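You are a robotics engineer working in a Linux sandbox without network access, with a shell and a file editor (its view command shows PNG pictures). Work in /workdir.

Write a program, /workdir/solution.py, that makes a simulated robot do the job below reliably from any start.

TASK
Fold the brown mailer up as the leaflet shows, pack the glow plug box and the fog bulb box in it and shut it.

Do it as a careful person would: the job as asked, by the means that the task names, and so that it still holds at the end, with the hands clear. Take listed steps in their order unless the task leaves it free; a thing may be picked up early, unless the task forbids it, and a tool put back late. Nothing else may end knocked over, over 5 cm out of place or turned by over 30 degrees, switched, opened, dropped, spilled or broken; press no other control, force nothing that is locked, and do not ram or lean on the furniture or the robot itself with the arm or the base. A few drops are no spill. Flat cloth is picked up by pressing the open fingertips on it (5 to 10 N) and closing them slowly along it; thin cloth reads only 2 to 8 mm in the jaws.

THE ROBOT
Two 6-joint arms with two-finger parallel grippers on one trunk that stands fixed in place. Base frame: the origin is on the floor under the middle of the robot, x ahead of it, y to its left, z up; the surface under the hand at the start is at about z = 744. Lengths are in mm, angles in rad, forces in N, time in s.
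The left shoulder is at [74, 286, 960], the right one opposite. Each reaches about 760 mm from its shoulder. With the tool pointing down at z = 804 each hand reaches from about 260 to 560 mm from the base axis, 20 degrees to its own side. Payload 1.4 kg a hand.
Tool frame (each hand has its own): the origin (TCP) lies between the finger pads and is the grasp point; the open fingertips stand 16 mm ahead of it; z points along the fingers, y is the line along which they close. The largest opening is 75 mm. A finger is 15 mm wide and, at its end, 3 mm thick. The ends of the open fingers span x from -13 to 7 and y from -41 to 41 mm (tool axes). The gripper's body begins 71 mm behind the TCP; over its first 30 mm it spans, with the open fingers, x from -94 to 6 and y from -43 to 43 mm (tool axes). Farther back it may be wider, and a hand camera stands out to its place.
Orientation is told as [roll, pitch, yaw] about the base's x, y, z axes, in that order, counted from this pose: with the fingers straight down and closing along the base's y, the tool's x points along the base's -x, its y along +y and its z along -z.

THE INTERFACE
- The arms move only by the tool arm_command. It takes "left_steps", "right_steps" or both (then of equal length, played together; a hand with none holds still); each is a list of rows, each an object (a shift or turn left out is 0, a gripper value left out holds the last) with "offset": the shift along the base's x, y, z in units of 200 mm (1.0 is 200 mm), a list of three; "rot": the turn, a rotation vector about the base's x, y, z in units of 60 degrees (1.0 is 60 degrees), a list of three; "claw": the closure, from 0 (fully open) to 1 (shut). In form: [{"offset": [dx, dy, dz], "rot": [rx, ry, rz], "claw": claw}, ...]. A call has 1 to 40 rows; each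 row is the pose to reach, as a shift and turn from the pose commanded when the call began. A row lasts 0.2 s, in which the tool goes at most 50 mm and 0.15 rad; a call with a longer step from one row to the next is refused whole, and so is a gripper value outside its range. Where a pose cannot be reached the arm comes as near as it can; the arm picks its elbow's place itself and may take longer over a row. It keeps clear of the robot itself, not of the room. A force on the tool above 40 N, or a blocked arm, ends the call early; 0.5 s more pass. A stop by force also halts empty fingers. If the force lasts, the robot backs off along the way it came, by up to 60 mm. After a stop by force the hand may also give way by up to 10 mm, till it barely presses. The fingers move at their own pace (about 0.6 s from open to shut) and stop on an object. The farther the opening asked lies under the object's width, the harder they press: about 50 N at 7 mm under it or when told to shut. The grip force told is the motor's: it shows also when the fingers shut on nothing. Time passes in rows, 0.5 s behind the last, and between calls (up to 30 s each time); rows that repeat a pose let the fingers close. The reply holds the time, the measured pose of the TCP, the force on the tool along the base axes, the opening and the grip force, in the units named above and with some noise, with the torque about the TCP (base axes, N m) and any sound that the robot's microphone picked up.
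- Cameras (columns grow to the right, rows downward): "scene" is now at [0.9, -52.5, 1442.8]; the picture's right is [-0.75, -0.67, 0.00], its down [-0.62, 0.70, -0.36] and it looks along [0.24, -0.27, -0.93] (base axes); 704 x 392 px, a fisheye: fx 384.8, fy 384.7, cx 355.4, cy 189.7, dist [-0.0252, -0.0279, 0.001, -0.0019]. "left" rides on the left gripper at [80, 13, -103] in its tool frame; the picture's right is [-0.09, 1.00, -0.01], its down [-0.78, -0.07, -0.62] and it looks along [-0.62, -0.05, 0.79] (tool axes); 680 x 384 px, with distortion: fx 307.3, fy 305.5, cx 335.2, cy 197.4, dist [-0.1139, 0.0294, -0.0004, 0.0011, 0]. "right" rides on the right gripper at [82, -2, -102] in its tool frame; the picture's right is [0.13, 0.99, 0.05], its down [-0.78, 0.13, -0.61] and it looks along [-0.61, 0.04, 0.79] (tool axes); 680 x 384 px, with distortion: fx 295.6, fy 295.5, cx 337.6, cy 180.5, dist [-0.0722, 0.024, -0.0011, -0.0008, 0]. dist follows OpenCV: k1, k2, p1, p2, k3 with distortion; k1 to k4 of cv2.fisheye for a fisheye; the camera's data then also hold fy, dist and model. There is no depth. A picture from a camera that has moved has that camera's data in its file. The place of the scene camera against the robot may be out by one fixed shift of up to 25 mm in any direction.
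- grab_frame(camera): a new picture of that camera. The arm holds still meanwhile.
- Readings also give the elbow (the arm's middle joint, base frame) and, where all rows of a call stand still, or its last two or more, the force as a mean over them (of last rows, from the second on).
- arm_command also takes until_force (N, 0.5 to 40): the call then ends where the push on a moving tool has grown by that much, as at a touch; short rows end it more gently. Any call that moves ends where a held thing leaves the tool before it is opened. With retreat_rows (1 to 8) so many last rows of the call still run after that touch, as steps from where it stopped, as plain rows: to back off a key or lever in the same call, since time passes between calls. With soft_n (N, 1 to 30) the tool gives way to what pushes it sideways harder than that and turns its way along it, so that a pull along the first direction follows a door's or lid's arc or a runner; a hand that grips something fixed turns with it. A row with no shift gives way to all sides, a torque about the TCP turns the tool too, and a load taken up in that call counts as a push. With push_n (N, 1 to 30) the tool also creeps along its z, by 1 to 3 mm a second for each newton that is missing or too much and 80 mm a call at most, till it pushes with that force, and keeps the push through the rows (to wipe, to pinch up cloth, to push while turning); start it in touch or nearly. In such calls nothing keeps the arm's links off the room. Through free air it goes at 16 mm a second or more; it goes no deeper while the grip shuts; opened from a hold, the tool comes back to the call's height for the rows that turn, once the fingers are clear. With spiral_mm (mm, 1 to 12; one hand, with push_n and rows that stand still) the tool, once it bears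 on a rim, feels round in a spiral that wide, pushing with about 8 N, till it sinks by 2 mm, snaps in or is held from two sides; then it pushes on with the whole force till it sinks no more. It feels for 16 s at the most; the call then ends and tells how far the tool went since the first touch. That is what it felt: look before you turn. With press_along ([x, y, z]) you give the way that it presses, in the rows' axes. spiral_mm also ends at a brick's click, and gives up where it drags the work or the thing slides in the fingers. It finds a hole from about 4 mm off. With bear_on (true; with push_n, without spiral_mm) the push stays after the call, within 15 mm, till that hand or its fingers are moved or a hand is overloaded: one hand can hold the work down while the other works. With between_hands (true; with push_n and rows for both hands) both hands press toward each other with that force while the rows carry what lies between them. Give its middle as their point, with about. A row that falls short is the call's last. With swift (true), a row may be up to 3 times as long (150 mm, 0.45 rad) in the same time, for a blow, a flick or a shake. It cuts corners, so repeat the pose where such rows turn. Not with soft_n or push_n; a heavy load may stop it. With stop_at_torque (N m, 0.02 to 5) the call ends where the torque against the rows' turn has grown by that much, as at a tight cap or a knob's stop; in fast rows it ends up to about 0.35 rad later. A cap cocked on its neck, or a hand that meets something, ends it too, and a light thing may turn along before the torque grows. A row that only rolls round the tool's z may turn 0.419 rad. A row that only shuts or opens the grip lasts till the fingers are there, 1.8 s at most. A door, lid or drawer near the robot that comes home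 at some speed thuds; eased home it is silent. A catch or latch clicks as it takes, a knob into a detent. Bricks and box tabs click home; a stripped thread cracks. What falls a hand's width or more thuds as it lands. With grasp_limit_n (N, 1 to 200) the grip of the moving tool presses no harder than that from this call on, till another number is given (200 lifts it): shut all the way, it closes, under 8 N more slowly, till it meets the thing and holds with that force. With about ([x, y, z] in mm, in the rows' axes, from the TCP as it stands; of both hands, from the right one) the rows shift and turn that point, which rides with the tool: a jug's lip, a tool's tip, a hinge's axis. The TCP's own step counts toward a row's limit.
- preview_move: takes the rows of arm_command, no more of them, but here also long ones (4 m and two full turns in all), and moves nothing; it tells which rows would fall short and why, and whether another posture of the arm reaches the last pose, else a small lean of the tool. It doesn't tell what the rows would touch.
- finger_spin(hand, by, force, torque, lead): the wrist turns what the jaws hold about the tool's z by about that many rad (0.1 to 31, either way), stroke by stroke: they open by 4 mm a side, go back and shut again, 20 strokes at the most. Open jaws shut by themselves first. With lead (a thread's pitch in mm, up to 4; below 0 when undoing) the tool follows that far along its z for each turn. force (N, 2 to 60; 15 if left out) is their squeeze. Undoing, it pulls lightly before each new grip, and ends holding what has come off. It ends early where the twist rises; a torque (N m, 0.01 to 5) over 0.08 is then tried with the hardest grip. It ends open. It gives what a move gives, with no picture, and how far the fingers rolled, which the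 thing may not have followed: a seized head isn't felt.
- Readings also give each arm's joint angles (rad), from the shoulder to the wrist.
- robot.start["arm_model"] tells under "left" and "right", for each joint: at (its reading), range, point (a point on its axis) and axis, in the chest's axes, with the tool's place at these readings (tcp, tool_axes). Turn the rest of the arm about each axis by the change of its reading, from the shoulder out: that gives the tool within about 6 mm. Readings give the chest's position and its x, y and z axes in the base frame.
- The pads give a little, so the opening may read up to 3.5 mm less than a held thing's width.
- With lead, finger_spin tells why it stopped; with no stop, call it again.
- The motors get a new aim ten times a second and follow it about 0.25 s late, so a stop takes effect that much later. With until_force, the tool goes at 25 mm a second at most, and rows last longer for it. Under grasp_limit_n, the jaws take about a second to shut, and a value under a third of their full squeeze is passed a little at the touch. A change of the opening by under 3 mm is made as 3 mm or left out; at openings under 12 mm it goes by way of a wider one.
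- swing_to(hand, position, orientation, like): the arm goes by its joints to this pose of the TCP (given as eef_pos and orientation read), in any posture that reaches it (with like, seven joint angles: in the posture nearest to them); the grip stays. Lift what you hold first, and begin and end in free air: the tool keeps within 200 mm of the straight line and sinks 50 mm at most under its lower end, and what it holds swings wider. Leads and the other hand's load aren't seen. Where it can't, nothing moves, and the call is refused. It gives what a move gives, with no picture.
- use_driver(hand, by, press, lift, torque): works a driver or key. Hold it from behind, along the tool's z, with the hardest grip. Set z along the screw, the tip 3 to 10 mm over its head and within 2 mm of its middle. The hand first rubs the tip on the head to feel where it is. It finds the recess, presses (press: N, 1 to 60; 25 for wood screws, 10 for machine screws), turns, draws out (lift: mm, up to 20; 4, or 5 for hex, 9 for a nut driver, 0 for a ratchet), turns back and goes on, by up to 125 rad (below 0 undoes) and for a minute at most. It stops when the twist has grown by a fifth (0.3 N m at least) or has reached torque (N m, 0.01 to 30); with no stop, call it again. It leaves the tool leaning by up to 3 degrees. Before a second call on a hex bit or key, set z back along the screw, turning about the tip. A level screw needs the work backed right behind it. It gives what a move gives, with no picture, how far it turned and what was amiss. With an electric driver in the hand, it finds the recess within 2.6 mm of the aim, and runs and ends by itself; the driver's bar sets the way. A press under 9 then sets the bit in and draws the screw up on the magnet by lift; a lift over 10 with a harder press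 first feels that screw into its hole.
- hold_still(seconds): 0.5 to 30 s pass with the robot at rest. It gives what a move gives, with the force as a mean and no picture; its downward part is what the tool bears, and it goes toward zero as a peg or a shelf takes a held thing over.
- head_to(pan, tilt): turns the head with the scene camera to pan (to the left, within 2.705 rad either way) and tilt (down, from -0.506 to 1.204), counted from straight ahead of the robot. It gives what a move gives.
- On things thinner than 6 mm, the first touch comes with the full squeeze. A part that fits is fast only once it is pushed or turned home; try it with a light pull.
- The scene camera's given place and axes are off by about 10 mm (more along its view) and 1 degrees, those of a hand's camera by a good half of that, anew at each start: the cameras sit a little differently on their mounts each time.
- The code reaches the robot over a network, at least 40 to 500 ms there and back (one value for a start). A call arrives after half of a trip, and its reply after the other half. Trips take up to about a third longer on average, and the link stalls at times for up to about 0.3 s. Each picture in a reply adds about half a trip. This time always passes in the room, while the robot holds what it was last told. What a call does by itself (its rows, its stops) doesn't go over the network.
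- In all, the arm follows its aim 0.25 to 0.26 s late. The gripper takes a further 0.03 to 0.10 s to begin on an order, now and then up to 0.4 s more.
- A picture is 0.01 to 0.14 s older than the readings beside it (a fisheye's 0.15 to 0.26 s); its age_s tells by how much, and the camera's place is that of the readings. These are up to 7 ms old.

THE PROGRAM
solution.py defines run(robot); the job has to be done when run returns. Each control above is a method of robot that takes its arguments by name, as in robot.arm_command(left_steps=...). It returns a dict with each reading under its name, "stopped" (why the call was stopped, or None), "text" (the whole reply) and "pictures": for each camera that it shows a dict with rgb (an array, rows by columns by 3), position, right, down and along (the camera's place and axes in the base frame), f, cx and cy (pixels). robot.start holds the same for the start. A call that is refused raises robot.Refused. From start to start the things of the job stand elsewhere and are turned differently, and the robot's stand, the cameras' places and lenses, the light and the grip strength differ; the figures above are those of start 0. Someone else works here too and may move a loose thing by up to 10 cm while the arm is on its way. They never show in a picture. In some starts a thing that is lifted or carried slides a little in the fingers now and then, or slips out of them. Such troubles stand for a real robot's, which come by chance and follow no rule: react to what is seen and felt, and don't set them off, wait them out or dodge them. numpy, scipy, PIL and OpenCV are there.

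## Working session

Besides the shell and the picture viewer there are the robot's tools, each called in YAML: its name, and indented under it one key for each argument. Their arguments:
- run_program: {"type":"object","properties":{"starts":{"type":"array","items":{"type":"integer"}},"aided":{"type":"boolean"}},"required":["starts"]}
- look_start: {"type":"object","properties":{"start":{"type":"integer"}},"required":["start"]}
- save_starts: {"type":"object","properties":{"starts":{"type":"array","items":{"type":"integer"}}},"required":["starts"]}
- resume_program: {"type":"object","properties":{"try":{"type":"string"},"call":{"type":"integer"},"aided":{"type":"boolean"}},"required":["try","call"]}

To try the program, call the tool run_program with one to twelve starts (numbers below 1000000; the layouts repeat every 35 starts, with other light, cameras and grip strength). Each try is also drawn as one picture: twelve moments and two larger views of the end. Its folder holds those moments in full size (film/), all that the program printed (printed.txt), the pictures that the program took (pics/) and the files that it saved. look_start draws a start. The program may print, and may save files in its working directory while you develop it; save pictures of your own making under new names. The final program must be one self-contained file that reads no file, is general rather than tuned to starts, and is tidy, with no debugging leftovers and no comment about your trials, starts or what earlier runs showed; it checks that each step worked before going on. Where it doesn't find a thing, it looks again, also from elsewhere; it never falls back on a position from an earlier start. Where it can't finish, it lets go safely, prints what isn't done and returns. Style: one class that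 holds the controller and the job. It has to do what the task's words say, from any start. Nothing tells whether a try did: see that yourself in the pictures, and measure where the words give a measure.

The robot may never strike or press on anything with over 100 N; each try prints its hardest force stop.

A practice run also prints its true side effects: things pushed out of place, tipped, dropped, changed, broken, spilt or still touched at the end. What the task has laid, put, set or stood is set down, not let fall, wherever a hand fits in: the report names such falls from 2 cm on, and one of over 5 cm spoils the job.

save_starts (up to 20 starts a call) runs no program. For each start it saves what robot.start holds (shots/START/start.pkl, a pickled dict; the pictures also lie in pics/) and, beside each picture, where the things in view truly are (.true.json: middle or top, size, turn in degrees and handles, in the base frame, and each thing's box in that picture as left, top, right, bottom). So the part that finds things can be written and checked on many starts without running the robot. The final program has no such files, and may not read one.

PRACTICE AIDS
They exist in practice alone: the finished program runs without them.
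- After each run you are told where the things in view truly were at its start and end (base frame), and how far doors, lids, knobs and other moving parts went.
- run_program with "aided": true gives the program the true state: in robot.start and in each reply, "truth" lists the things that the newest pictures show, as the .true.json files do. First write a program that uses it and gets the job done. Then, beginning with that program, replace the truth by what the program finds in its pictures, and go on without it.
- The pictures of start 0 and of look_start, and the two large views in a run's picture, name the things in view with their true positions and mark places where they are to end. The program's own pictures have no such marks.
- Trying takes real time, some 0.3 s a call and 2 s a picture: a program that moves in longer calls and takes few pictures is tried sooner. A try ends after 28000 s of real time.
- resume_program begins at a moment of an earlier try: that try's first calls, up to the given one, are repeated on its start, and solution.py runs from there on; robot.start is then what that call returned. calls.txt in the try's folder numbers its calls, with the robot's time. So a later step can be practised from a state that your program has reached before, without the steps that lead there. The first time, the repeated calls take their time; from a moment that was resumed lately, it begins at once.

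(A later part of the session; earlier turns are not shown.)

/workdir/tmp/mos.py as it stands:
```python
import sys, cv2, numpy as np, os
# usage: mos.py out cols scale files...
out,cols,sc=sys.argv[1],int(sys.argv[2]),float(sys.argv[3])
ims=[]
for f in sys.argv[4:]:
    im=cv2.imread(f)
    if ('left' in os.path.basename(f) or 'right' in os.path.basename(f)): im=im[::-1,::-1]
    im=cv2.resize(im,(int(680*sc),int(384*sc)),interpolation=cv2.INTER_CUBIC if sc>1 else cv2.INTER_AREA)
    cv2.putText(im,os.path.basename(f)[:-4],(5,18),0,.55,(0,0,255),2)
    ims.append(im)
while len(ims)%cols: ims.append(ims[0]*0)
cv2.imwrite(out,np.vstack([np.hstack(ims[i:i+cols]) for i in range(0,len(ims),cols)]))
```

run_program:
  starts: [1,5,11,13,14,20,22,27,32,34]
  aided: true

```text
start 1: the program ran to its end; ended at 30 s after 31 calls; force stops 0; side effects: none; picture: runs/069_start1/film.png
truly, at the start (base frame, mm): brown mailer middle [331.0, -201.0, 740.0], turned 152.0 degrees; glow plug box middle [271.0, -552.0, 752.0], turned -102.0 degrees; brown mailer inside top [329.0, -204.0, 742.0], turned 152.0 degrees; fog bulb box middle [442.0, 83.0, 753.0], turned 148.0 degrees; brown mailer back wall middle [292.0, -274.0, 740.0], turned to -0.0 degrees (shut 90.0, open 0.0); brown mailer lid middle [253.0, -346.0, 740.0], turned to -0.0 degrees (shut 90.0, open 0.0); brown mailer left lid wing middle [346.0, -397.0, 740.0], turned to 0.0 degrees (shut 90.0, open 0.0); brown mailer left back ear middle [398.0, -329.0, 740.0], turned to 0.0 degrees (shut 90.0, open 0.0); brown mailer tuck flap middle [216.0, -414.0, 740.0], turned to -0.0 degrees (shut 90.0, open 0.0); brown mailer left outer wall middle [441.0, -260.0, 740.0], turned to -0.0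 degrees (shut 90.0, open 0.0); brown mailer right back ear middle [187.0, -216.0, 740.0], turned to 0.0 degrees (shut 90.0, open 0.0); brown mailer left wall top middle [468.0, -274.0, 740.0], turned to 0.0 degrees (shut 90.0, open 0.0); brown mailer right outer wall middle [221.0, -142.0, 740.0], turned to -0.0 degrees (shut 90.0, open 0.0); brown mailer left inner wall middle [493.0, -288.0, 740.0], turned to 0.0 degrees (shut 90.0, open 0.0); brown mailer front wall middle [370.0, -128.0, 740.0], turned to 0.0 degrees (shut 90.0, open 0.0); brown mailer right wall top middle [195.0, -128.0, 740.0], turned to -0.0 degrees (shut 90.0, open 0.0)
truly, at the end (base frame, mm): brown mailer middle [331.0, -201.0, 740.0], turned 152.0 degrees; glow plug box middle [271.0, -552.0, 752.0], turned -102.0 degrees; brown mailer inside top [329.0, -204.0, 742.0], turned 152.0 degrees; fog bulb box middle [442.0, 83.0, 753.0], turned 148.0 degrees; brown mailer tuck flap middle [216.0, -414.0, 740.0], turned to -0.0 degrees (shut 90.0, open 0.0); brown mailer lid middle [253.0, -346.0, 740.0], turned to -0.0 degrees (shut 90.0, open 0.0); brown mailer right lid wing middle [159.0, -297.0, 740.0], turned to 0.0 degrees (shut 90.0, open 0.0); brown mailer left lid wing middle [346.0, -397.0, 740.0], turned to 0.0 degrees (shut 90.0, open 0.0); brown mailer back wall middle [292.0, -274.0, 740.0], turned to -0.0 degrees (shut 90.0, open 0.0); brown mailer right back ear middle [187.0, -216.0, 740.0], turned to 0.0 degrees (shut 90.0, open 0.0); brown mailer left back ear middle [398.0, -329.0, 740.0], turned to 0.0 degrees (shut 90.0, open 0.0); brown mailer right outer wall middle [221.0, -142.0, 740.0], turned to -0.0 degrees (shut 90.0, open 0.0); brown mailer left outer wall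 middle [441.0, -260.0, 740.0], turned to -0.0 degrees (shut 90.0, open 0.0); brown mailer right wall top middle [195.0, -128.0, 740.0], turned to -0.0 degrees (shut 90.0, open 0.0); brown mailer left wall top middle [468.0, -274.0, 740.0], turned to 0.0 degrees (shut 90.0, open 0.0); brown mailer right inner wall middle [169.0, -114.0, 740.0], turned to -0.0 degrees (shut 90.0, open 0.0)
truly, parts that move: brown mailer back wall turns from 90 (shut) to 0 (open) degrees: -0 at the start, -0 to -0 on the way, -0 at the end; brown mailer lid turns from 90 (shut) to 0 (open) degrees: -0 at the start, -0 to -0 on the way, -0 at the end; brown mailer left lid wing turns from 90 (shut) to 0 (open) degrees: 0 at the start, 0 to 0 on the way, 0 at the end; brown mailer left back ear turns from 90 (shut) to 0 (open) degrees: 0 at the start, 0 to 0 on the way, 0 at the end; brown mailer tuck flap turns from 90 (shut) to 0 (open) degrees: -0 at the start, -0 to -0 on the way, -0 at the end; brown mailer left outer wall turns from 90 (shut) to 0 (open) degrees: -0 at the start, -0 to -0 on the way, -0 at the end; brown mailer right back ear turns from 90 (shut) to 0 (open) degrees: 0 at the start, 0 to 0 on the way, 0 at the end; brown mailer left wall top turns from 90 (shut) to 0 (open) degrees: 0 at the start, 0 to 0 on the way, 0 at the end

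start 5: the program ran to its end; ended at 42 s after 31 calls; force stops 0; side effects: none; picture: runs/069_start5/film.png
truly, at the start (base frame, mm): brown mailer middle [391.0, -142.0, 748.0], turned 179.0 degrees; glow plug box middle [214.0, -415.0, 759.0], turned -144.0 degrees; brown mailer inside top [391.0, -146.0, 749.0], turned 179.0 degrees; fog bulb box middle [615.0, 74.0, 760.0], turned -71.0 degrees; brown mailer right back ear middle [270.0, -222.0, 748.0], turned to 0.0 degrees (shut 90.0, open 0.0); brown mailer right lid wing middle [282.0, -306.0, 748.0], turned to 0.0 degrees (shut 90.0, open 0.0); brown mailer back wall middle [390.0, -225.0, 748.0], turned to -0.0 degrees (shut 90.0, open 0.0); brown mailer lid middle [388.0, -307.0, 748.0], turned to -0.0 degrees (shut 90.0, open 0.0); brown mailer right outer wall middle [266.0, -140.0, 748.0], turned to -0.0 degrees (shut 90.0, open 0.0); brown mailer right wall top middle [236.0, -140.0, 748.0], turned to -0.0 degrees (shut 90.0, open 0.0); brown mailer right inner wall middle [207.0, -139.0, 748.0], turned to -0.0 degrees (shut 90.0, open 0.0); brown mailer tuck flap middle [387.0, -385.0, 748.0], turned to -0.0 degrees (shut 90.0, open 0.0); brown mailer left lid wing middle [495.0, -310.0, 748.0], turned to 0.0 degrees (shut 90.0, open 0.0); brown mailer right front ear middle [273.0, -59.0, 748.0], turned to -0.0 degrees (shut 90.0, open 0.0); brown mailer left back ear middle [509.0, -226.0, 748.0], turned to 0.0 degrees (shut 90.0, open 0.0); brown mailer front wall middle [393.0, -60.0, 748.0], turned to 0.0 degrees (shut 90.0, open 0.0)
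truly, at the end (base frame, mm): brown mailer middle [391.0, -142.0, 748.0], turned 179.0 degrees; glow plug box middle [214.0, -415.0, 759.0], turned -144.0 degrees; brown mailer inside top [391.0, -146.0, 749.0], turned 179.0 degrees; fog bulb box middle [615.0, 74.0, 760.0], turned -71.0 degrees; brown mailer right lid wing middle [282.0, -306.0, 748.0], turned to 0.0 degrees (shut 90.0, open 0.0); brown mailer tuck flap middle [387.0, -385.0, 748.0], turned to -0.0 degrees (shut 90.0, open 0.0); brown mailer right back ear middle [270.0, -222.0, 748.0], turned to 0.0 degrees (shut 90.0, open 0.0); brown mailer lid middle [388.0, -307.0, 748.0], turned to -0.0 degrees (shut 90.0, open 0.0); brown mailer back wall middle [390.0, -225.0, 748.0], turned to -0.0 degrees (shut 90.0, open 0.0); brown mailer right wall top middle [236.0, -140.0, 748.0], turned to -0.0 degrees (shut 90.0, open 0.0); brown mailer right outer wall middle [266.0, -140.0, 748.0], turned to -0.0 degrees (shut 90.0, open 0.0); brown mailer right inner wall middle [207.0, -139.0, 748.0], turned to -0.0 degrees (shut 90.0, open 0.0); brown mailer left lid wing middle [495.0, -310.0, 748.0], turned to 0.0 degrees (shut 90.0, open 0.0); brown mailer left back ear middle [509.0, -226.0, 748.0], turned to 0.0 degrees (shut 90.0, open 0.0); brown mailer right front ear middle [273.0, -59.0, 748.0], turned to -0.0 degrees (shut 90.0, open 0.0); brown mailer front wall middle [393.0, -60.0, 748.0], turned to 0.0 degrees (shut 90.0, open 0.0)
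truly, parts that move: brown mailer right back ear turns from 90 (shut) to 0 (open) degrees: 0 at the start, 0 to 0 on the way, 0 at the end; brown mailer right lid wing turns from 90 (shut) to 0 (open) degrees: 0 at the start, 0 to 0 on the way, 0 at the end; brown mailer back wall turns from 90 (shut) to 0 (open) degrees: -0 at the start, -0 to -0 on the way, -0 at the end; brown mailer lid turns from 90 (shut) to 0 (open) degrees: -0 at the start, -0 to -0 on the way, -0 at the end; brown mailer right outer wall turns from 90 (shut) to 0 (open) degrees: -0 at the start, -0 to -0 on the way, -0 at the end; brown mailer right wall top turns from 90 (shut) to 0 (open) degrees: -0 at the start, -0 to -0 on the way, -0 at the end; brown mailer right inner wall turns from 90 (shut) to 0 (open) degrees: -0 at the start, -0 to -0 on the way, -0 at the end; brown mailer tuck flap turns from 90 (shut) to 0 (open) degrees: -0 at the start, -0 to -0 on the way, -0 at the end

start 11: the program ran to its end; ended at 41 s after 31 calls; force stops 0; side effects: none; picture: runs/069_start11/film.png
truly, at the start (base frame, mm): brown mailer middle [488.0, -73.0, 734.0], turned 25.0 degrees; glow plug box middle [489.0, 276.0, 746.0], turned 76.0 degrees; brown mailer inside top [487.0, -69.0, 735.0], turned 25.0 degrees; fog bulb box middle [549.0, -307.0, 746.0], turned -48.0 degrees; brown mailer left lid wing middle [323.0, 34.0, 734.0], turned to 0.0 degrees (shut 90.0, open 0.0); brown mailer tuck flap middle [388.0, 148.0, 734.0], turned to -0.0 degrees (shut 90.0, open 0.0); brown mailer left back ear middle [345.0, -48.0, 734.0], turned to 0.0 degrees (shut 90.0, open 0.0); brown mailer lid middle [420.0, 77.0, 734.0], turned to -0.0 degrees (shut 90.0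, open 0.0); brown mailer back wall middle [454.0, 3.0, 734.0], turned to -0.0 degrees (shut 90.0, open 0.0); brown mailer left wall top middle [347.0, -137.0, 734.0], turned to 0.0 degrees (shut 90.0, open 0.0); brown mailer left outer wall middle [374.0, -124.0, 734.0], turned to -0.0 degrees (shut 90.0, open 0.0); brown mailer left inner wall middle [321.0, -149.0, 734.0], turned to 0.0 degrees (shut 90.0, open 0.0); brown mailer right lid wing middle [516.0, 122.0, 734.0], turned to 0.0 degrees (shut 90.0, open 0.0); brown mailer right back ear middle [563.0, 51.0, 734.0], turned to 0.0 degrees (shut 90.0, open 0.0); brown mailer left front ear middle [413.0, -197.0, 734.0], turned to -0.0 degrees (shut 90.0, open 0.0); brown mailer front wall middle [523.0, -148.0, 734.0], turned to 0.0 degrees (shut 90.0, open 0.0)
truly, at the end (base frame, mm): brown mailer middle [488.0, -73.0, 734.0], turned 25.0 degrees; glow plug box middle [489.0, 276.0, 746.0], turned 76.0 degrees; brown mailer inside top [487.0, -69.0, 735.0], turned 25.0 degrees; fog bulb box middle [549.0, -307.0, 746.0], turned -48.0 degrees; brown mailer left inner wall middle [321.0, -149.0, 734.0], turned to 0.0 degrees (shut 90.0, open 0.0); brown mailer left front ear middle [413.0, -197.0, 734.0], turned to -0.0 degrees (shut 90.0, open 0.0); brown mailer left wall top middle [347.0, -137.0, 734.0], turned to 0.0 degrees (shut 90.0, open 0.0); brown mailer tuck flap middle [388.0, 148.0, 734.0], turned to -0.0 degrees (shut 90.0, open 0.0); brown mailer left outer wall middle [374.0, -124.0, 734.0], turned to -0.0 degrees (shut 90.0, open 0.0); brown mailer left back ear middle [345.0, -48.0, 734.0], turned to 0.0 degrees (shut 90.0, open 0.0); brown mailer front wall middle [523.0, -148.0, 734.0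], turned to 0.0 degrees (shut 90.0, open 0.0); brown mailer lid middle [420.0, 77.0, 734.0], turned to -0.0 degrees (shut 90.0, open 0.0); brown mailer left lid wing middle [323.0, 34.0, 734.0], turned to 0.0 degrees (shut 90.0, open 0.0)
truly, parts that move: brown mailer left lid wing turns from 90 (shut) to 0 (open) degrees: 0 at the start, 0 to 0 on the way, 0 at the end; brown mailer tuck flap turns from 90 (shut) to 0 (open) degrees: -0 at the start, -0 to -0 on the way, -0 at the end; brown mailer left back ear turns from 90 (shut) to 0 (open) degrees: 0 at the start, 0 to 0 on the way, 0 at the end; brown mailer lid turns from 90 (shut) to 0 (open) degrees: -0 at the start, -0 to -0 on the way, -0 at the end; brown mailer back wall turns from 90 (shut) to 0 (open) degrees: -0 at the start, -0 to -0 on the way, -0 at the end; brown mailer left wall top turns from 90 (shut) to 0 (open) degrees: 0 at the start, 0 to 0 on the way, 0 at the end; brown mailer left outer wall turns from 90 (shut) to 0 (open) degrees: -0 at the start, -0 to -0 on the way, -0 at the end; brown mailer left inner wall turns from 90 (shut) to 0 (open) degrees: 0 at the start, 0 to 0 on the way, 0 at the end

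start 13: the program ran to its end; ended at 32 s after 31 calls; force stops 0; side effects: none; picture: runs/069_start13/film.png
truly, at the start (base frame, mm): brown mailer middle [372.0, 133.0, 740.0], turned -112.0 degrees; glow plug box middle [412.0, 588.0, 751.0], turned 84.0 degrees; brown mailer inside top [375.0, 131.0, 741.0], turned -112.0 degrees; fog bulb box middle [545.0, -161.0, 753.0], turned -115.0 degrees; brown mailer left front ear middle [339.0, 274.0, 740.0], turned to -0.0 degrees (shut 90.0, open 0.0); brown mailer front wall middle [295.0, 163.0, 740.0], turned to 0.0 degrees (shut 90.0, open 0.0); brown mailer left outer wall middle [417.0, 249.0, 740.0], turned to -0.0 degrees (shut 90.0, open 0.0); brown mailer left wall top middle [428.0, 277.0, 740.0], turned to 0.0 degrees (shut 90.0, open 0.0); brown mailer left inner wall middle [439.0, 304.0, 740.0], turned to 0.0 degrees (shut 90.0, open 0.0); brown mailer left back ear middle [491.0, 214.0, 740.0], turned to 0.0 degrees (shut 90.0, open 0.0); brown mailer right front ear middle [252.0, 51.0, 740.0], turned to -0.0 degrees (shut 90.0, open 0.0); brown mailer back wall middle [449.0, 102.0, 740.0], turned to -0.0 degrees (shut 90.0, open 0.0); brown mailer right outer wall middle [326.0, 16.0, 740.0], turned to -0.0 degrees (shut 90.0, open 0.0); brown mailer right wall top middle [315.0, -11.0, 740.0], turned to 0.0 degrees (shut 90.0, open 0.0); brown mailer left lid wing middle [565.0, 171.0, 740.0], turned to 0.0 degrees (shut 90.0, open 0.0); brown mailer right inner wall middle [304.0, -39.0, 740.0], turned to 0.0 degrees (shut 90.0, open 0.0)
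truly, at the end (base frame, mm): brown mailer middle [372.0, 133.0, 740.0], turned -112.0 degrees; glow plug box middle [412.0, 588.0, 751.0], turned 84.0 degrees; brown mailer inside top [375.0, 131.0, 741.0], turned -112.0 degrees; fog bulb box middle [545.0, -161.0, 753.0], turned -115.0 degrees; brown mailer left front ear middle [339.0, 274.0, 740.0], turned to -0.0 degrees (shut 90.0, open 0.0); brown mailer left inner wall middle [439.0, 304.0, 740.0], turned to 0.0 degrees (shut 90.0, open 0.0); brown mailer left wall top middle [428.0, 277.0, 740.0], turned to 0.0 degrees (shut 90.0, open 0.0); brown mailer left outer wall middle [417.0, 249.0, 740.0], turned to -0.0 degrees (shut 90.0, open 0.0); brown mailer front wall middle [295.0, 163.0, 740.0], turned to 0.0 degrees (shut 90.0, open 0.0); brown mailer left back ear middle [491.0, 214.0, 740.0], turned to 0.0 degrees (shut 90.0, open 0.0); brown mailer right front ear middle [252.0, 51.0, 740.0], turned to -0.0 degrees (shut 90.0, open 0.0); brown mailer right inner wall middle [304.0, -39.0, 740.0], turned to 0.0 degrees (shut 90.0, open 0.0); brown mailer back wall middle [449.0, 102.0, 740.0], turned to -0.0 degrees (shut 90.0, open 0.0)
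truly, parts that move: brown mailer left front ear turns from 90 (shut) to 0 (open) degrees: -0 at the start, -0 to -0 on the way, -0 at the end; brown mailer front wall turns from 90 (shut) to 0 (open) degrees: 0 at the start, 0 to 0 on the way, 0 at the end; brown mailer left outer wall turns from 90 (shut) to 0 (open) degrees: -0 at the start, -0 to -0 on the way, -0 at the end; brown mailer left wall top turns from 90 (shut) to 0 (open) degrees: 0 at the start, 0 to 0 on the way, 0 at the end; brown mailer left inner wall turns from 90 (shut) to 0 (open) degrees: 0 at the start, 0 to 0 on the way, 0 at the end; brown mailer left back ear turns from 90 (shut) to 0 (open) degrees: 0 at the start, 0 to 0 on the way, 0 at the end; brown mailer right front ear turns from 90 (shut) to 0 (open) degrees: -0 at the start, -0 to -0 on the way, -0 at the end; brown mailer back wall turns from 90 (shut) to 0 (open) degrees: -0 at the start, -0 to -0 on the way, -0 at the end

start 14: the program ran to its end; ended at 42 s after 31 calls; force stops 0; side effects: none; picture: runs/069_start14/film.png
truly, at the start (base frame, mm): brown mailer middle [501.0, 24.0, 741.0], turned 11.0 degrees; glow plug box middle [425.0, 344.0, 752.0], turned 22.0 degrees; brown mailer inside top [501.0, 28.0, 742.0], turned 11.0 degrees; fog bulb box middle [317.0, -209.0, 753.0], turned 98.0 degrees; brown mailer left front ear middle [400.0, -79.0, 741.0], turned to -0.0 degrees (shut 90.0, open 0.0); brown mailer left inner wall middle [321.0, -12.0, 741.0], turned to 0.0 degrees (shut 90.0, open 0.0); brown mailer left wall top middle [350.0, -6.0, 741.0], turned to 0.0 degrees (shut 90.0, open 0.0); brown mailer left outer wall middle [379.0, 0.0, 741.0], turned to -0.0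 degrees (shut 90.0, open 0.0); brown mailer left back ear middle [368.0, 81.0, 741.0], turned to 0.0 degrees (shut 90.0, open 0.0); brown mailer front wall middle [518.0, -57.0, 741.0], turned to 0.0 degrees (shut 90.0, open 0.0); brown mailer back wall middle [485.0, 106.0, 741.0], turned to -0.0 degrees (shut 90.0, open 0.0); brown mailer left lid wing middle [364.0, 166.0, 741.0], turned to 0.0 degrees (shut 90.0, open 0.0); brown mailer tuck flap middle [453.0, 262.0, 741.0], turned to -0.0 degrees (shut 90.0, open 0.0); brown mailer lid middle [469.0, 186.0, 741.0], turned to -0.0 degrees (shut 90.0, open 0.0); brown mailer right front ear middle [635.0, -32.0, 741.0], turned to -0.0 degrees (shut 90.0, open 0.0); brown mailer right outer wall middle [624.0, 49.0, 741.0], turned to -0.0 degrees (shut 90.0, open 0.0)
truly, at the end (base frame, mm): brown mailer middle [501.0, 24.0, 741.0], turned 11.0 degrees; glow plug box middle [425.0, 344.0, 752.0], turned 22.0 degrees; brown mailer inside top [501.0, 28.0, 742.0], turned 11.0 degrees; fog bulb box middle [317.0, -209.0, 753.0], turned 98.0 degrees; brown mailer tuck flap middle [453.0, 262.0, 741.0], turned to -0.0 degrees (shut 90.0, open 0.0); brown mailer left lid wing middle [364.0, 166.0, 741.0], turned to 0.0 degrees (shut 90.0, open 0.0); brown mailer lid middle [469.0, 186.0, 741.0], turned to -0.0 degrees (shut 90.0, open 0.0); brown mailer left back ear middle [368.0, 81.0, 741.0], turned to 0.0 degrees (shut 90.0, open 0.0); brown mailer left front ear middle [400.0, -79.0, 741.0], turned to -0.0 degrees (shut 90.0, open 0.0)
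truly, parts that move: brown mailer left front ear turns from 90 (shut) to 0 (open) degrees: -0 at the start, -0 to -0 on the way, -0 at the end; brown mailer left inner wall turns from 90 (shut) to 0 (open) degrees: 0 at the start, 0 to 0 on the way, 0 at the end; brown mailer left wall top turns from 90 (shut) to 0 (open) degrees: 0 at the start, 0 to 0 on the way, 0 at the end; brown mailer left outer wall turns from 90 (shut) to 0 (open) degrees: -0 at the start, -0 to -0 on the way, -0 at the end; brown mailer left back ear turns from 90 (shut) to 0 (open) degrees: 0 at the start, 0 to 0 on the way, 0 at the end; brown mailer front wall turns from 90 (shut) to 0 (open) degrees: 0 at the start, 0 to 0 on the way, 0 at the end; brown mailer back wall turns from 90 (shut) to 0 (open) degrees: -0 at the start, -0 to -0 on the way, -0 at the end; brown mailer left lid wing turns from 90 (shut) to 0 (open) degrees: 0 at the start, 0 to 0 on the way, 0 at the end
  return _methods._mean(a, axis=axis, dtype=dtype,
  ret = ret.dtype.type(ret / rcount)

start 20: the program ran to its end; ended at 30 s after 31 calls; force stops 0; side effects: none; picture: runs/069_start20/film.png
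truly, at the start (base frame, mm): brown mailer middle [431.0, 46.0, 736.0], turned -3.0 degrees; glow plug box middle [312.0, -133.0, 748.0], turned 84.0 degrees; brown mailer inside top [431.0, 50.0, 737.0], turned -3.0 degrees; fog bulb box middle [229.0, 276.0, 748.0], turned -4.0 degrees; brown mailer left front ear middle [307.0, -28.0, 736.0], turned to -0.0 degrees (shut 90.0, open 0.0); brown mailer left lid wing middle [335.0, 218.0, 736.0], turned to 0.0 degrees (shut 90.0, open 0.0); brown mailer left back ear middle [316.0, 135.0, 736.0], turned to 0.0 degrees (shut 90.0, open 0.0); brown mailer left wall top middle [276.0, 55.0, 736.0], turned to 0.0 degrees (shut 90.0, open 0.0); brown mailer left outer wall middle [306.0, 53.0, 736.0], turned to -0.0 degrees (shut 90.0, open 0.0); brown mailer left inner wall middle [247.0, 57.0, 736.0], turned to 0.0 degrees (shut 90.0, open 0.0); brown mailer lid middle [440.0, 210.0, 736.0], turned to -0.0 degrees (shut 90.0, open 0.0); brown mailer tuck flap middle [445.0, 288.0, 736.0], turned to -0.0 degrees (shut 90.0, open 0.0); brown mailer front wall middle [426.0, -37.0, 736.0], turned to 0.0 degrees (shut 90.0, open 0.0); brown mailer back wall middle [436.0, 129.0, 736.0], turned to -0.0 degrees (shut 90.0, open 0.0); brown mailer right lid wing middle [547.0, 205.0, 736.0], turned to 0.0 degrees (shut 90.0, open 0.0); brown mailer right back ear middle [555.0, 121.0, 736.0], turned to 0.0 degrees (shut 90.0, open 0.0)
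truly, at the end (base frame, mm): brown mailer middle [431.0, 46.0, 736.0], turned -3.0 degrees; glow plug box middle [312.0, -133.0, 748.0], turned 84.0 degrees; brown mailer inside top [431.0, 50.0, 737.0], turned -3.0 degrees; fog bulb box middle [229.0, 276.0, 748.0], turned -4.0 degrees; brown mailer left lid wing middle [335.0, 218.0, 736.0], turned to 0.0 degrees (shut 90.0, open 0.0); brown mailer tuck flap middle [445.0, 288.0, 736.0], turned to -0.0 degrees (shut 90.0, open 0.0); brown mailer left back ear middle [316.0, 135.0, 736.0], turned to 0.0 degrees (shut 90.0, open 0.0); brown mailer lid middle [440.0, 210.0, 736.0], turned to -0.0 degrees (shut 90.0, open 0.0); brown mailer back wall middle [436.0, 129.0, 736.0], turned to -0.0 degrees (shut 90.0, open 0.0); brown mailer left inner wall middle [247.0, 57.0, 736.0], turned to 0.0 degrees (shut 90.0, open 0.0); brown mailer left wall top middle [276.0, 55.0, 736.0], turned to 0.0 degrees (shut 90.0, open 0.0); brown mailer left outer wall middle [306.0, 53.0, 736.0], turned to -0.0 degrees (shut 90.0, open 0.0); brown mailer right lid wing middle [547.0, 205.0, 736.0], turned to 0.0 degrees (shut 90.0, open 0.0); brown mailer left front ear middle [307.0, -28.0, 736.0], turned to -0.0 degrees (shut 90.0, open 0.0)
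truly, parts that move: brown mailer left front ear turns from 90 (shut) to 0 (open) degrees: -0 at the start, -0 to -0 on the way, -0 at the end; brown mailer left lid wing turns from 90 (shut) to 0 (open) degrees: 0 at the start, 0 to 0 on the way, 0 at the end; brown mailer left back ear turns from 90 (shut) to 0 (open) degrees: 0 at the start, 0 to 0 on the way, 0 at the end; brown mailer left wall top turns from 90 (shut) to 0 (open) degrees: 0 at the start, 0 to 0 on the way, 0 at the end; brown mailer left outer wall turns from 90 (shut) to 0 (open) degrees: -0 at the start, -0 to -0 on the way, -0 at the end; brown mailer left inner wall turns from 90 (shut) to 0 (open) degrees: 0 at the start, 0 to 0 on the way, 0 at the end; brown mailer lid turns from 90 (shut) to 0 (open) degrees: -0 at the start, -0 to -0 on the way, -0 at the end; brown mailer tuck flap turns from 90 (shut) to 0 (open) degrees: -0 at the start, -0 to -0 on the way, -0 at the end

start 22: the program ran to its end; ended at 30 s after 31 calls; force stops 0; side effects: none; picture: runs/069_start22/film.png
truly, at the start (base frame, mm): brown mailer middle [457.0, 199.0, 734.0], turned -179.0 degrees; glow plug box middle [381.0, 423.0, 746.0], turned -67.0 degrees; brown mailer inside top [457.0, 195.0, 735.0], turned -179.0 degrees; fog bulb box middle [614.0, -132.0, 746.0], turned 68.0 degrees; brown mailer right front ear middle [336.0, 278.0, 734.0], turned to -0.0 degrees (shut 90.0, open 0.0); brown mailer front wall middle [455.0, 282.0, 734.0], turned to 0.0 degrees (shut 90.0, open 0.0); brown mailer right outer wall middle [332.0, 196.0, 734.0], turned to -0.0 degrees (shut 90.0, open 0.0); brown mailer right wall top middle [302.0, 195.0, 734.0], turned to -0.0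 degrees (shut 90.0, open 0.0); brown mailer right inner wall middle [273.0, 195.0, 734.0], turned to -0.0 degrees (shut 90.0, open 0.0); brown mailer right back ear middle [340.0, 115.0, 734.0], turned to 0.0 degrees (shut 90.0, open 0.0); brown mailer left front ear middle [575.0, 284.0, 734.0], turned to -0.0 degrees (shut 90.0, open 0.0); brown mailer back wall middle [459.0, 116.0, 734.0], turned to -0.0 degrees (shut 90.0, open 0.0); brown mailer left outer wall middle [582.0, 203.0, 734.0], turned to -0.0 degrees (shut 90.0, open 0.0); brown mailer left wall top middle [612.0, 203.0, 734.0], turned to 0.0 degrees (shut 90.0, open 0.0); brown mailer right lid wing middle [355.0, 31.0, 734.0], turned to 0.0 degrees (shut 90.0, open 0.0); brown mailer left back ear middle [579.0, 121.0, 734.0], turned to 0.0 degrees (shut 90.0, open 0.0)
truly, at the end (base frame, mm): brown mailer middle [457.0, 199.0, 734.0], turned -179.0 degrees; glow plug box middle [381.0, 423.0, 746.0], turned -67.0 degrees; brown mailer inside top [457.0, 195.0, 735.0], turned -179.0 degrees; fog bulb box middle [614.0, -132.0, 746.0], turned 68.0 degrees; brown mailer right front ear middle [336.0, 278.0, 734.0], turned to -0.0 degrees (shut 90.0, open 0.0); brown mailer right inner wall middle [273.0, 195.0, 734.0], turned to -0.0 degrees (shut 90.0, open 0.0); brown mailer right wall top middle [302.0, 195.0, 734.0], turned to -0.0 degrees (shut 90.0, open 0.0); brown mailer right outer wall middle [332.0, 196.0, 734.0], turned to -0.0 degrees (shut 90.0, open 0.0); brown mailer front wall middle [455.0, 282.0, 734.0], turned to 0.0 degrees (shut 90.0, open 0.0); brown mailer right back ear middle [340.0, 115.0, 734.0], turned to 0.0 degrees (shut 90.0, open 0.0); brown mailer left front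 ear middle [575.0, 284.0, 734.0], turned to -0.0 degrees (shut 90.0, open 0.0); brown mailer back wall middle [459.0, 116.0, 734.0], turned to -0.0 degrees (shut 90.0, open 0.0)
truly, parts that move: brown mailer right front ear turns from 90 (shut) to 0 (open) degrees: -0 at the start, -0 to -0 on the way, -0 at the end; brown mailer front wall turns from 90 (shut) to 0 (open) degrees: 0 at the start, 0 to 0 on the way, 0 at the end; brown mailer right outer wall turns from 90 (shut) to 0 (open) degrees: -0 at the start, -0 to -0 on the way, -0 at the end; brown mailer right wall top turns from 90 (shut) to 0 (open) degrees: -0 at the start, -0 to -0 on the way, -0 at the end; brown mailer right inner wall turns from 90 (shut) to 0 (open) degrees: -0 at the start, -0 to -0 on the way, -0 at the end; brown mailer right back ear turns from 90 (shut) to 0 (open) degrees: 0 at the start, 0 to 0 on the way, 0 at the end; brown mailer left front ear turns from 90 (shut) to 0 (open) degrees: -0 at the start, -0 to -0 on the way, -0 at the end; brown mailer back wall turns from 90 (shut) to 0 (open) degrees: -0 at the start, -0 to -0 on the way, -0 at the end

start 27: the program ran to its end; ended at 32 s after 31 calls; force stops 0; side effects: none; picture: runs/069_start27/film.png
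truly, at the start (base frame, mm): brown mailer middle [409.0, -192.0, 739.0], turned -101.0 degrees; glow plug box middle [550.0, 66.0, 750.0], turned -171.0 degrees; brown mailer inside top [413.0, -192.0, 740.0], turned -101.0 degrees; fog bulb box middle [222.0, -417.0, 751.0], turned 56.0 degrees; brown mailer right front ear middle [305.0, -293.0, 739.0], turned to -0.0 degrees (shut 90.0, open 0.0); brown mailer right outer wall middle [384.0, -314.0, 739.0], turned to -0.0 degrees (shut 90.0, open 0.0); brown mailer right wall top middle [378.0, -344.0, 739.0], turned to 0.0 degrees (shut 90.0, open 0.0); brown mailer right inner wall middle [373.0, -372.0, 739.0], turned to 0.0 degrees (shut 90.0, open 0.0); brown mailer front wall middle [327.0, -176.0, 739.0], turned to 0.0 degrees (shut 90.0, open 0.0); brown mailer right back ear middle [465.0, -325.0, 739.0], turned to 0.0 degrees (shut 90.0, open 0.0); brown mailer back wall middle [490.0, -208.0, 739.0], turned to -0.0 degrees (shut 90.0, open 0.0); brown mailer right lid wing middle [550.0, -328.0, 739.0], turned to 0.0 degrees (shut 90.0, open 0.0); brown mailer left front ear middle [352.0, -58.0, 739.0], turned to -0.0 degrees (shut 90.0, open 0.0); brown mailer left outer wall middle [433.0, -69.0, 739.0], turned to -0.0 degrees (shut 90.0, open 0.0); brown mailer lid middle [570.0, -224.0, 739.0], turned to -0.0 degrees (shut 90.0, open 0.0); brown mailer left back ear middle [512.0, -90.0, 739.0], turned to 0.0 degrees (shut 90.0, open 0.0)
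truly, at the end (base frame, mm): brown mailer middle [409.0, -192.0, 739.0], turned -101.0 degrees; glow plug box middle [550.0, 66.0, 750.0], turned -171.0 degrees; brown mailer inside top [413.0, -192.0, 740.0], turned -101.0 degrees; fog bulb box middle [222.0, -417.0, 751.0], turned 56.0 degrees; brown mailer right front ear middle [305.0, -293.0, 739.0], turned to -0.0 degrees (shut 90.0, open 0.0); brown mailer right inner wall middle [373.0, -372.0, 739.0], turned to 0.0 degrees (shut 90.0, open 0.0); brown mailer right wall top middle [378.0, -344.0, 739.0], turned to 0.0 degrees (shut 90.0, open 0.0); brown mailer right outer wall middle [384.0, -314.0, 739.0], turned to -0.0 degrees (shut 90.0, open 0.0); brown mailer right back ear middle [465.0, -325.0, 739.0], turned to 0.0 degrees (shut 90.0, open 0.0); brown mailer front wall middle [327.0, -176.0, 739.0], turned to 0.0 degrees (shut 90.0, open 0.0); brown mailer back wall middle [490.0, -208.0, 739.0], turned to -0.0 degrees (shut 90.0, open 0.0); brown mailer right lid wing middle [550.0, -328.0, 739.0], turned to 0.0 degrees (shut 90.0, open 0.0); brown mailer left front ear middle [352.0, -58.0, 739.0], turned to -0.0 degrees (shut 90.0, open 0.0); brown mailer lid middle [570.0, -224.0, 739.0], turned to -0.0 degrees (shut 90.0, open 0.0); brown mailer left outer wall middle [433.0, -69.0, 739.0], turned to -0.0 degrees (shut 90.0, open 0.0)
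truly, parts that move: brown mailer right front ear turns from 90 (shut) to 0 (open) degrees: -0 at the start, -0 to -0 on the way, -0 at the end; brown mailer right outer wall turns from 90 (shut) to 0 (open) degrees: -0 at the start, -0 to -0 on the way, -0 at the end; brown mailer right wall top turns from 90 (shut) to 0 (open) degrees: 0 at the start, 0 to 0 on the way, 0 at the end; brown mailer right inner wall turns from 90 (shut) to 0 (open) degrees: 0 at the start, 0 to 0 on the way, 0 at the end; brown mailer front wall turns from 90 (shut) to 0 (open) degrees: 0 at the start, 0 to 0 on the way, 0 at the end; brown mailer right back ear turns from 90 (shut) to 0 (open) degrees: 0 at the start, 0 to 0 on the way, 0 at the end; brown mailer back wall turns from 90 (shut) to 0 (open) degrees: -0 at the start, -0 to -0 on the way, -0 at the end; brown mailer right lid wing turns from 90 (shut) to 0 (open) degrees: 0 at the start, 0 to 0 on the way, 0 at the end

start 32: the program ran to its end; ended at 48 s after 31 calls; force stops 0; side effects: none; picture: runs/069_start32/film.png
truly, at the start (base frame, mm): brown mailer middle [285.0, 114.0, 748.0], turned -76.0 degrees; glow plug box middle [276.0, 410.0, 759.0], turned -169.0 degrees; brown mailer inside top [289.0, 115.0, 749.0], turned -76.0 degrees; fog bulb box middle [336.0, -245.0, 761.0], turned -42.0 degrees; brown mailer right front ear middle [235.0, -22.0, 748.0], turned to -0.0 degrees (shut 90.0, open 0.0); brown mailer right wall top middle [322.0, -37.0, 748.0], turned to 0.0 degrees (shut 90.0, open 0.0); brown mailer right outer wall middle [315.0, -8.0, 748.0], turned to -0.0 degrees (shut 90.0, open 0.0); brown mailer right inner wall middle [329.0, -65.0, 748.0], turned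 to 0.0 degrees (shut 90.0, open 0.0); brown mailer left wall top middle [249.0, 264.0, 748.0], turned to 0.0 degrees (shut 90.0, open 0.0); brown mailer left inner wall middle [242.0, 292.0, 748.0], turned to 0.0 degrees (shut 90.0, open 0.0); brown mailer left outer wall middle [256.0, 235.0, 748.0], turned to -0.0 degrees (shut 90.0, open 0.0); brown mailer left back ear middle [336.0, 249.0, 748.0], turned to 0.0 degrees (shut 90.0, open 0.0); brown mailer right back ear middle [393.0, 17.0, 748.0], turned to 0.0 degrees (shut 90.0, open 0.0); brown mailer front wall middle [205.0, 94.0, 748.0], turned to 0.0 degrees (shut 90.0, open 0.0); brown mailer left front ear middle [178.0, 210.0, 748.0], turned to -0.0 degrees (shut 90.0, open 0.0); brown mailer left lid wing middle [421.0, 256.0, 748.0], turned to 0.0 degrees (shut 90.0, open 0.0)
truly, at the end (base frame, mm): brown mailer middle [285.0, 114.0, 748.0], turned -76.0 degrees; glow plug box middle [276.0, 410.0, 759.0], turned -169.0 degrees; brown mailer inside top [289.0, 115.0, 749.0], turned -76.0 degrees; fog bulb box middle [336.0, -245.0, 761.0], turned -42.0 degrees; brown mailer left inner wall middle [242.0, 292.0, 748.0], turned to 0.0 degrees (shut 90.0, open 0.0); brown mailer left wall top middle [249.0, 264.0, 748.0], turned to 0.0 degrees (shut 90.0, open 0.0); brown mailer left outer wall middle [256.0, 235.0, 748.0], turned to -0.0 degrees (shut 90.0, open 0.0); brown mailer left back ear middle [336.0, 249.0, 748.0], turned to 0.0 degrees (shut 90.0, open 0.0); brown mailer left front ear middle [178.0, 210.0, 748.0], turned to -0.0 degrees (shut 90.0, open 0.0); brown mailer left lid wing middle [421.0, 256.0, 748.0], turned to 0.0 degrees (shut 90.0, open 0.0); brown mailer back wall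 middle [366.0, 133.0, 748.0], turned to -0.0 degrees (shut 90.0, open 0.0); brown mailer front wall middle [205.0, 94.0, 748.0], turned to 0.0 degrees (shut 90.0, open 0.0); brown mailer lid middle [445.0, 153.0, 748.0], turned to -0.0 degrees (shut 90.0, open 0.0); brown mailer right inner wall middle [329.0, -65.0, 748.0], turned to 0.0 degrees (shut 90.0, open 0.0); brown mailer tuck flap middle [521.0, 171.0, 748.0], turned to -0.0 degrees (shut 90.0, open 0.0); brown mailer right wall top middle [322.0, -37.0, 748.0], turned to 0.0 degrees (shut 90.0, open 0.0)
truly, parts that move: brown mailer right front ear turns from 90 (shut) to 0 (open) degrees: -0 at the start, -0 to -0 on the way, -0 at the end; brown mailer right wall top turns from 90 (shut) to 0 (open) degrees: 0 at the start, 0 to 0 on the way, 0 at the end; brown mailer right outer wall turns from 90 (shut) to 0 (open) degrees: -0 at the start, -0 to -0 on the way, -0 at the end; brown mailer right inner wall turns from 90 (shut) to 0 (open) degrees: 0 at the start, 0 to 0 on the way, 0 at the end; brown mailer left wall top turns from 90 (shut) to 0 (open) degrees: 0 at the start, 0 to 0 on the way, 0 at the end; brown mailer left inner wall turns from 90 (shut) to 0 (open) degrees: 0 at the start, 0 to 0 on the way, 0 at the end; brown mailer left outer wall turns from 90 (shut) to 0 (open) degrees: -0 at the start, -0 to -0 on the way, -0 at the end; brown mailer left back ear turns from 90 (shut) to 0 (open) degrees: 0 at the start, 0 to 0 on the way, 0 at the end

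start 34: the program ran to its end; ended at 35 s after 31 calls; force stops 0; side effects: none; picture: runs/069_start34/film.png
truly, at the start (base frame, mm): brown mailer middle [430.0, -95.0, 744.0], turned -127.0 degrees; glow plug box middle [399.0, -393.0, 756.0], turned 30.0 degrees; brown mailer inside top [433.0, -97.0, 746.0], turned -127.0 degrees; fog bulb box middle [671.0, 24.0, 757.0], turned -78.0 degrees; brown mailer right inner wall middle [318.0, -242.0, 744.0], turned to 0.0 degrees (shut 90.0, open 0.0); brown mailer right wall top middle [336.0, -218.0, 744.0], turned to 0.0 degrees (shut 90.0, open 0.0); brown mailer left front ear middle [437.0, 50.0, 744.0], turned to -0.0 degrees (shut 90.0, open 0.0); brown mailer right back ear middle [422.0, -240.0, 744.0], turned to 0.0 degrees (shut 90.0, open 0.0); brown mailer right lid wing middle [497.0, -280.0, 744.0], turned to 0.0 degrees (shut 90.0, open 0.0); brown mailer right outer wall middle [354.0, -194.0, 744.0], turned to -0.0 degrees (shut 90.0, open 0.0)
truly, at the end (base frame, mm): brown mailer middle [430.0, -95.0, 744.0], turned -127.0 degrees; glow plug box middle [399.0, -393.0, 756.0], turned 30.0 degrees; brown mailer inside top [433.0, -97.0, 746.0], turned -127.0 degrees; fog bulb box middle [671.0, 24.0, 757.0], turned -78.0 degrees; brown mailer right inner wall middle [318.0, -242.0, 744.0], turned to 0.0 degrees (shut 90.0, open 0.0); brown mailer right wall top middle [336.0, -218.0, 744.0], turned to 0.0 degrees (shut 90.0, open 0.0); brown mailer right outer wall middle [354.0, -194.0, 744.0], turned to -0.0 degrees (shut 90.0, open 0.0); brown mailer right back ear middle [422.0, -240.0, 744.0], turned to 0.0 degrees (shut 90.0, open 0.0); brown mailer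 right front ear middle [292.0, -141.0, 744.0], turned to -0.0 degrees (shut 90.0, open 0.0); brown mailer right lid wing middle [497.0, -280.0, 744.0], turned to 0.0 degrees (shut 90.0, open 0.0); brown mailer back wall middle [496.0, -146.0, 744.0], turned to -0.0 degrees (shut 90.0, open 0.0); brown mailer front wall middle [364.0, -45.0, 744.0], turned to 0.0 degrees (shut 90.0, open 0.0); brown mailer lid middle [560.0, -195.0, 744.0], turned to -0.0 degrees (shut 90.0, open 0.0)
truly, parts that move: brown mailer right inner wall turns from 90 (shut) to 0 (open) degrees: 0 at the start, 0 to 0 on the way, 0 at the end; brown mailer right wall top turns from 90 (shut) to 0 (open) degrees: 0 at the start, 0 to 0 on the way, 0 at the end; brown mailer left front ear turns from 90 (shut) to 0 (open) degrees: -0 at the start, -0 to -0 on the way, -0 at the end; brown mailer right back ear turns from 90 (shut) to 0 (open) degrees: 0 at the start, 0 to 0 on the way, 0 at the end; brown mailer right lid wing turns from 90 (shut) to 0 (open) degrees: 0 at the start, 0 to 0 on the way, 0 at the end; brown mailer right outer wall turns from 90 (shut) to 0 (open) degrees: -0 at the start, -0 to -0 on the way, -0 at the end; brown mailer right front ear turns from 90 (shut) to 0 (open) degrees: -0 at the start, -0 to -0 on the way, -0 at the end; brown mailer back wall turns from 90 (shut) to 0 (open) degrees: -0 at the start, -0 to -0 on the way, -0 at the end
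```

```bash
cd /workdir; for n in 1 5 11 13 14 20 22 27 32 34; do echo "== $n"; grep -v '^[0-9]* l(.*[^!]$' runs/069_start$n/log.txt | sed 's/\[[0-9.]*, [0-9.]*\] est/est/' | grep -v '^t=' | cut -c1-130; grep -c '!!' runs/069_start$n/log.txt; done; python3 tmp/mos.py tmp/a.png 3 .7 $(for n in 1 5 11 13 14 20 22 27 32; do ls runs/069_start$n/pics/*scene.png | tail -1; done)
```

```text
== 1
CAL True [ 346.3 -201.1  734.2] -118 t2w [ 15.4   0.2 734.2] -0.1
  true fog  [-302.5  -36.6] yaw -94 [72.0, 36.0, 29.0] 0 est err [-0.  -0.1] -0.6 [71.9 36.4 26.8]
  true glow [337.9 113.1] yaw 16 [104.0, 47.0, 28.0] 0 est err [ 1.5 -0.7] -0.3 [104.5  47.   27.2]
0
== 5
CAL True [ 390.4 -145.8  745.3] -91 t2w [  0.1  -1.5 745.3] -0.3
  true fog  [-220.3  220.2] yaw 20 [70.0, 35.0, 27.0] 0 est err [ 1.3 -0.1] 2.0 [69.3 35.1 25.9]
  true glow [ 275.6 -172.2] yaw -53 [95.0, 43.0, 25.0] 0 [746.0, 771.0]
0
== 11
CAL True [477.2 -79.3 732.7] 114 t2w [-10.4  -2.4 732.7] -0.5
  true fog  [-238.4   42.3] yaw -163 [73.0, 37.0, 27.0] 0 est err [0.6 1. ] -0.2 [71.6 36.3 26.7]
  true glow [ 316.6 -145.9] yaw -39 [107.0, 48.0, 28.0] 0 est err [ 0.3 -0.3] 1.7 [105.4  47.4  27.4]
0
== 13
CAL True [378.7 129.5 736.8] -22 t2w [  5.7   0.3 736.8] -0.5
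  true fog  [ 269.2 -209.3] yaw -93 [69.0, 35.0, 30.0] 0 est err [ 4.5 -2.2] -2.4 [69.3 35.1 25.9]
  true glow [-130.1  438.1] yaw 106 [95.0, 43.0, 25.0] 0 [738.0, 763.0]
0
== 14
CAL True [nan nan nan] nan t2w [nan nan nan] nan
  true fog  [nan nan] yaw nan [73.0, 37.0, 27.0] 0 [739.0, 766.0]
  true glow [nan nan] yaw nan [103.0, 46.0, 26.0] 0 [739.0, 765.0]
0
== 20
CAL True [428.5  45.6 730.4] 86 t2w [ -2.5   1.6 730.4] -0.3
  true fog  [217.5 215.4] yaw -91 [79.0, 40.0, 28.0] 0 est err [1. 1.] -0.1 [76.4 38.7 28.5]
  true glow [-185.8  107.8] yaw -3 [99.0, 45.0, 28.0] 0 est err [-0.3  0. ] -0.3 [98.8 44.4 25.7]
0
== 22
CAL True [461.6 201.6 731.1] -88 t2w [  5.2   0.3 731.1] 0.2
  true fog  [335.5 147.7] yaw 156 [78.0, 39.0, 28.0] 0 est err [1.7 1.1] 0.1 [73.9 37.4 27.6]
  true glow [-225.6  -70.1] yaw 21 [98.0, 44.0, 27.0] 0 est err [0.6 1. ] -1.9 [99.2 44.6 25.8]
0
== 27
CAL True [ 396.3 -193.3  737.9] -12 t2w [-10.8   1.6 737.9] -0.4
  true fog  [-138.3 -257.7] yaw 67 [73.0, 37.0, 27.0] 0 est err [-0.7  1.4] -5.4 [68.1 34.5 25.4]
  true glow [ 87.6 280.7] yaw -160 [102.0, 46.0, 25.0] 0 est err [-0.  -0.4] -0.4 [99.3 44.7 25.8]
0
== 32
CAL True [284.8 112.7 746.9] 14 t2w [  0.1  -2.6 746.9] 0.3
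  true fog  [ -36.8 -360.4] yaw -56 [72.0, 37.0, 30.0] 0 est err [ 1.5 -0.1] 0.1 [73.  37.  27.3]
  true glow [ 61.9 289.9] yaw 177 [93.0, 42.0, 25.0] 0 est err [-0.6  0.9] -0.2 [92.1 41.5 24. ]
0
== 34
CAL True [420.7 -96.3 744.3] -38 t2w [ -8.7   0.7 744.3] -0.3
  true fog  [119.6 240.9] yaw -41 [79.0, 40.0, 29.0] 0 est err [ 3.3 -0.4] 2.4 [76.3 38.7 28.5]
  true glow [ 156.2 -255.6] yaw 67 [104.0, 47.0, 26.0] 0 est err [-0.1 -0.1] -0.6 [102.4  46.1  26.6]
0
```

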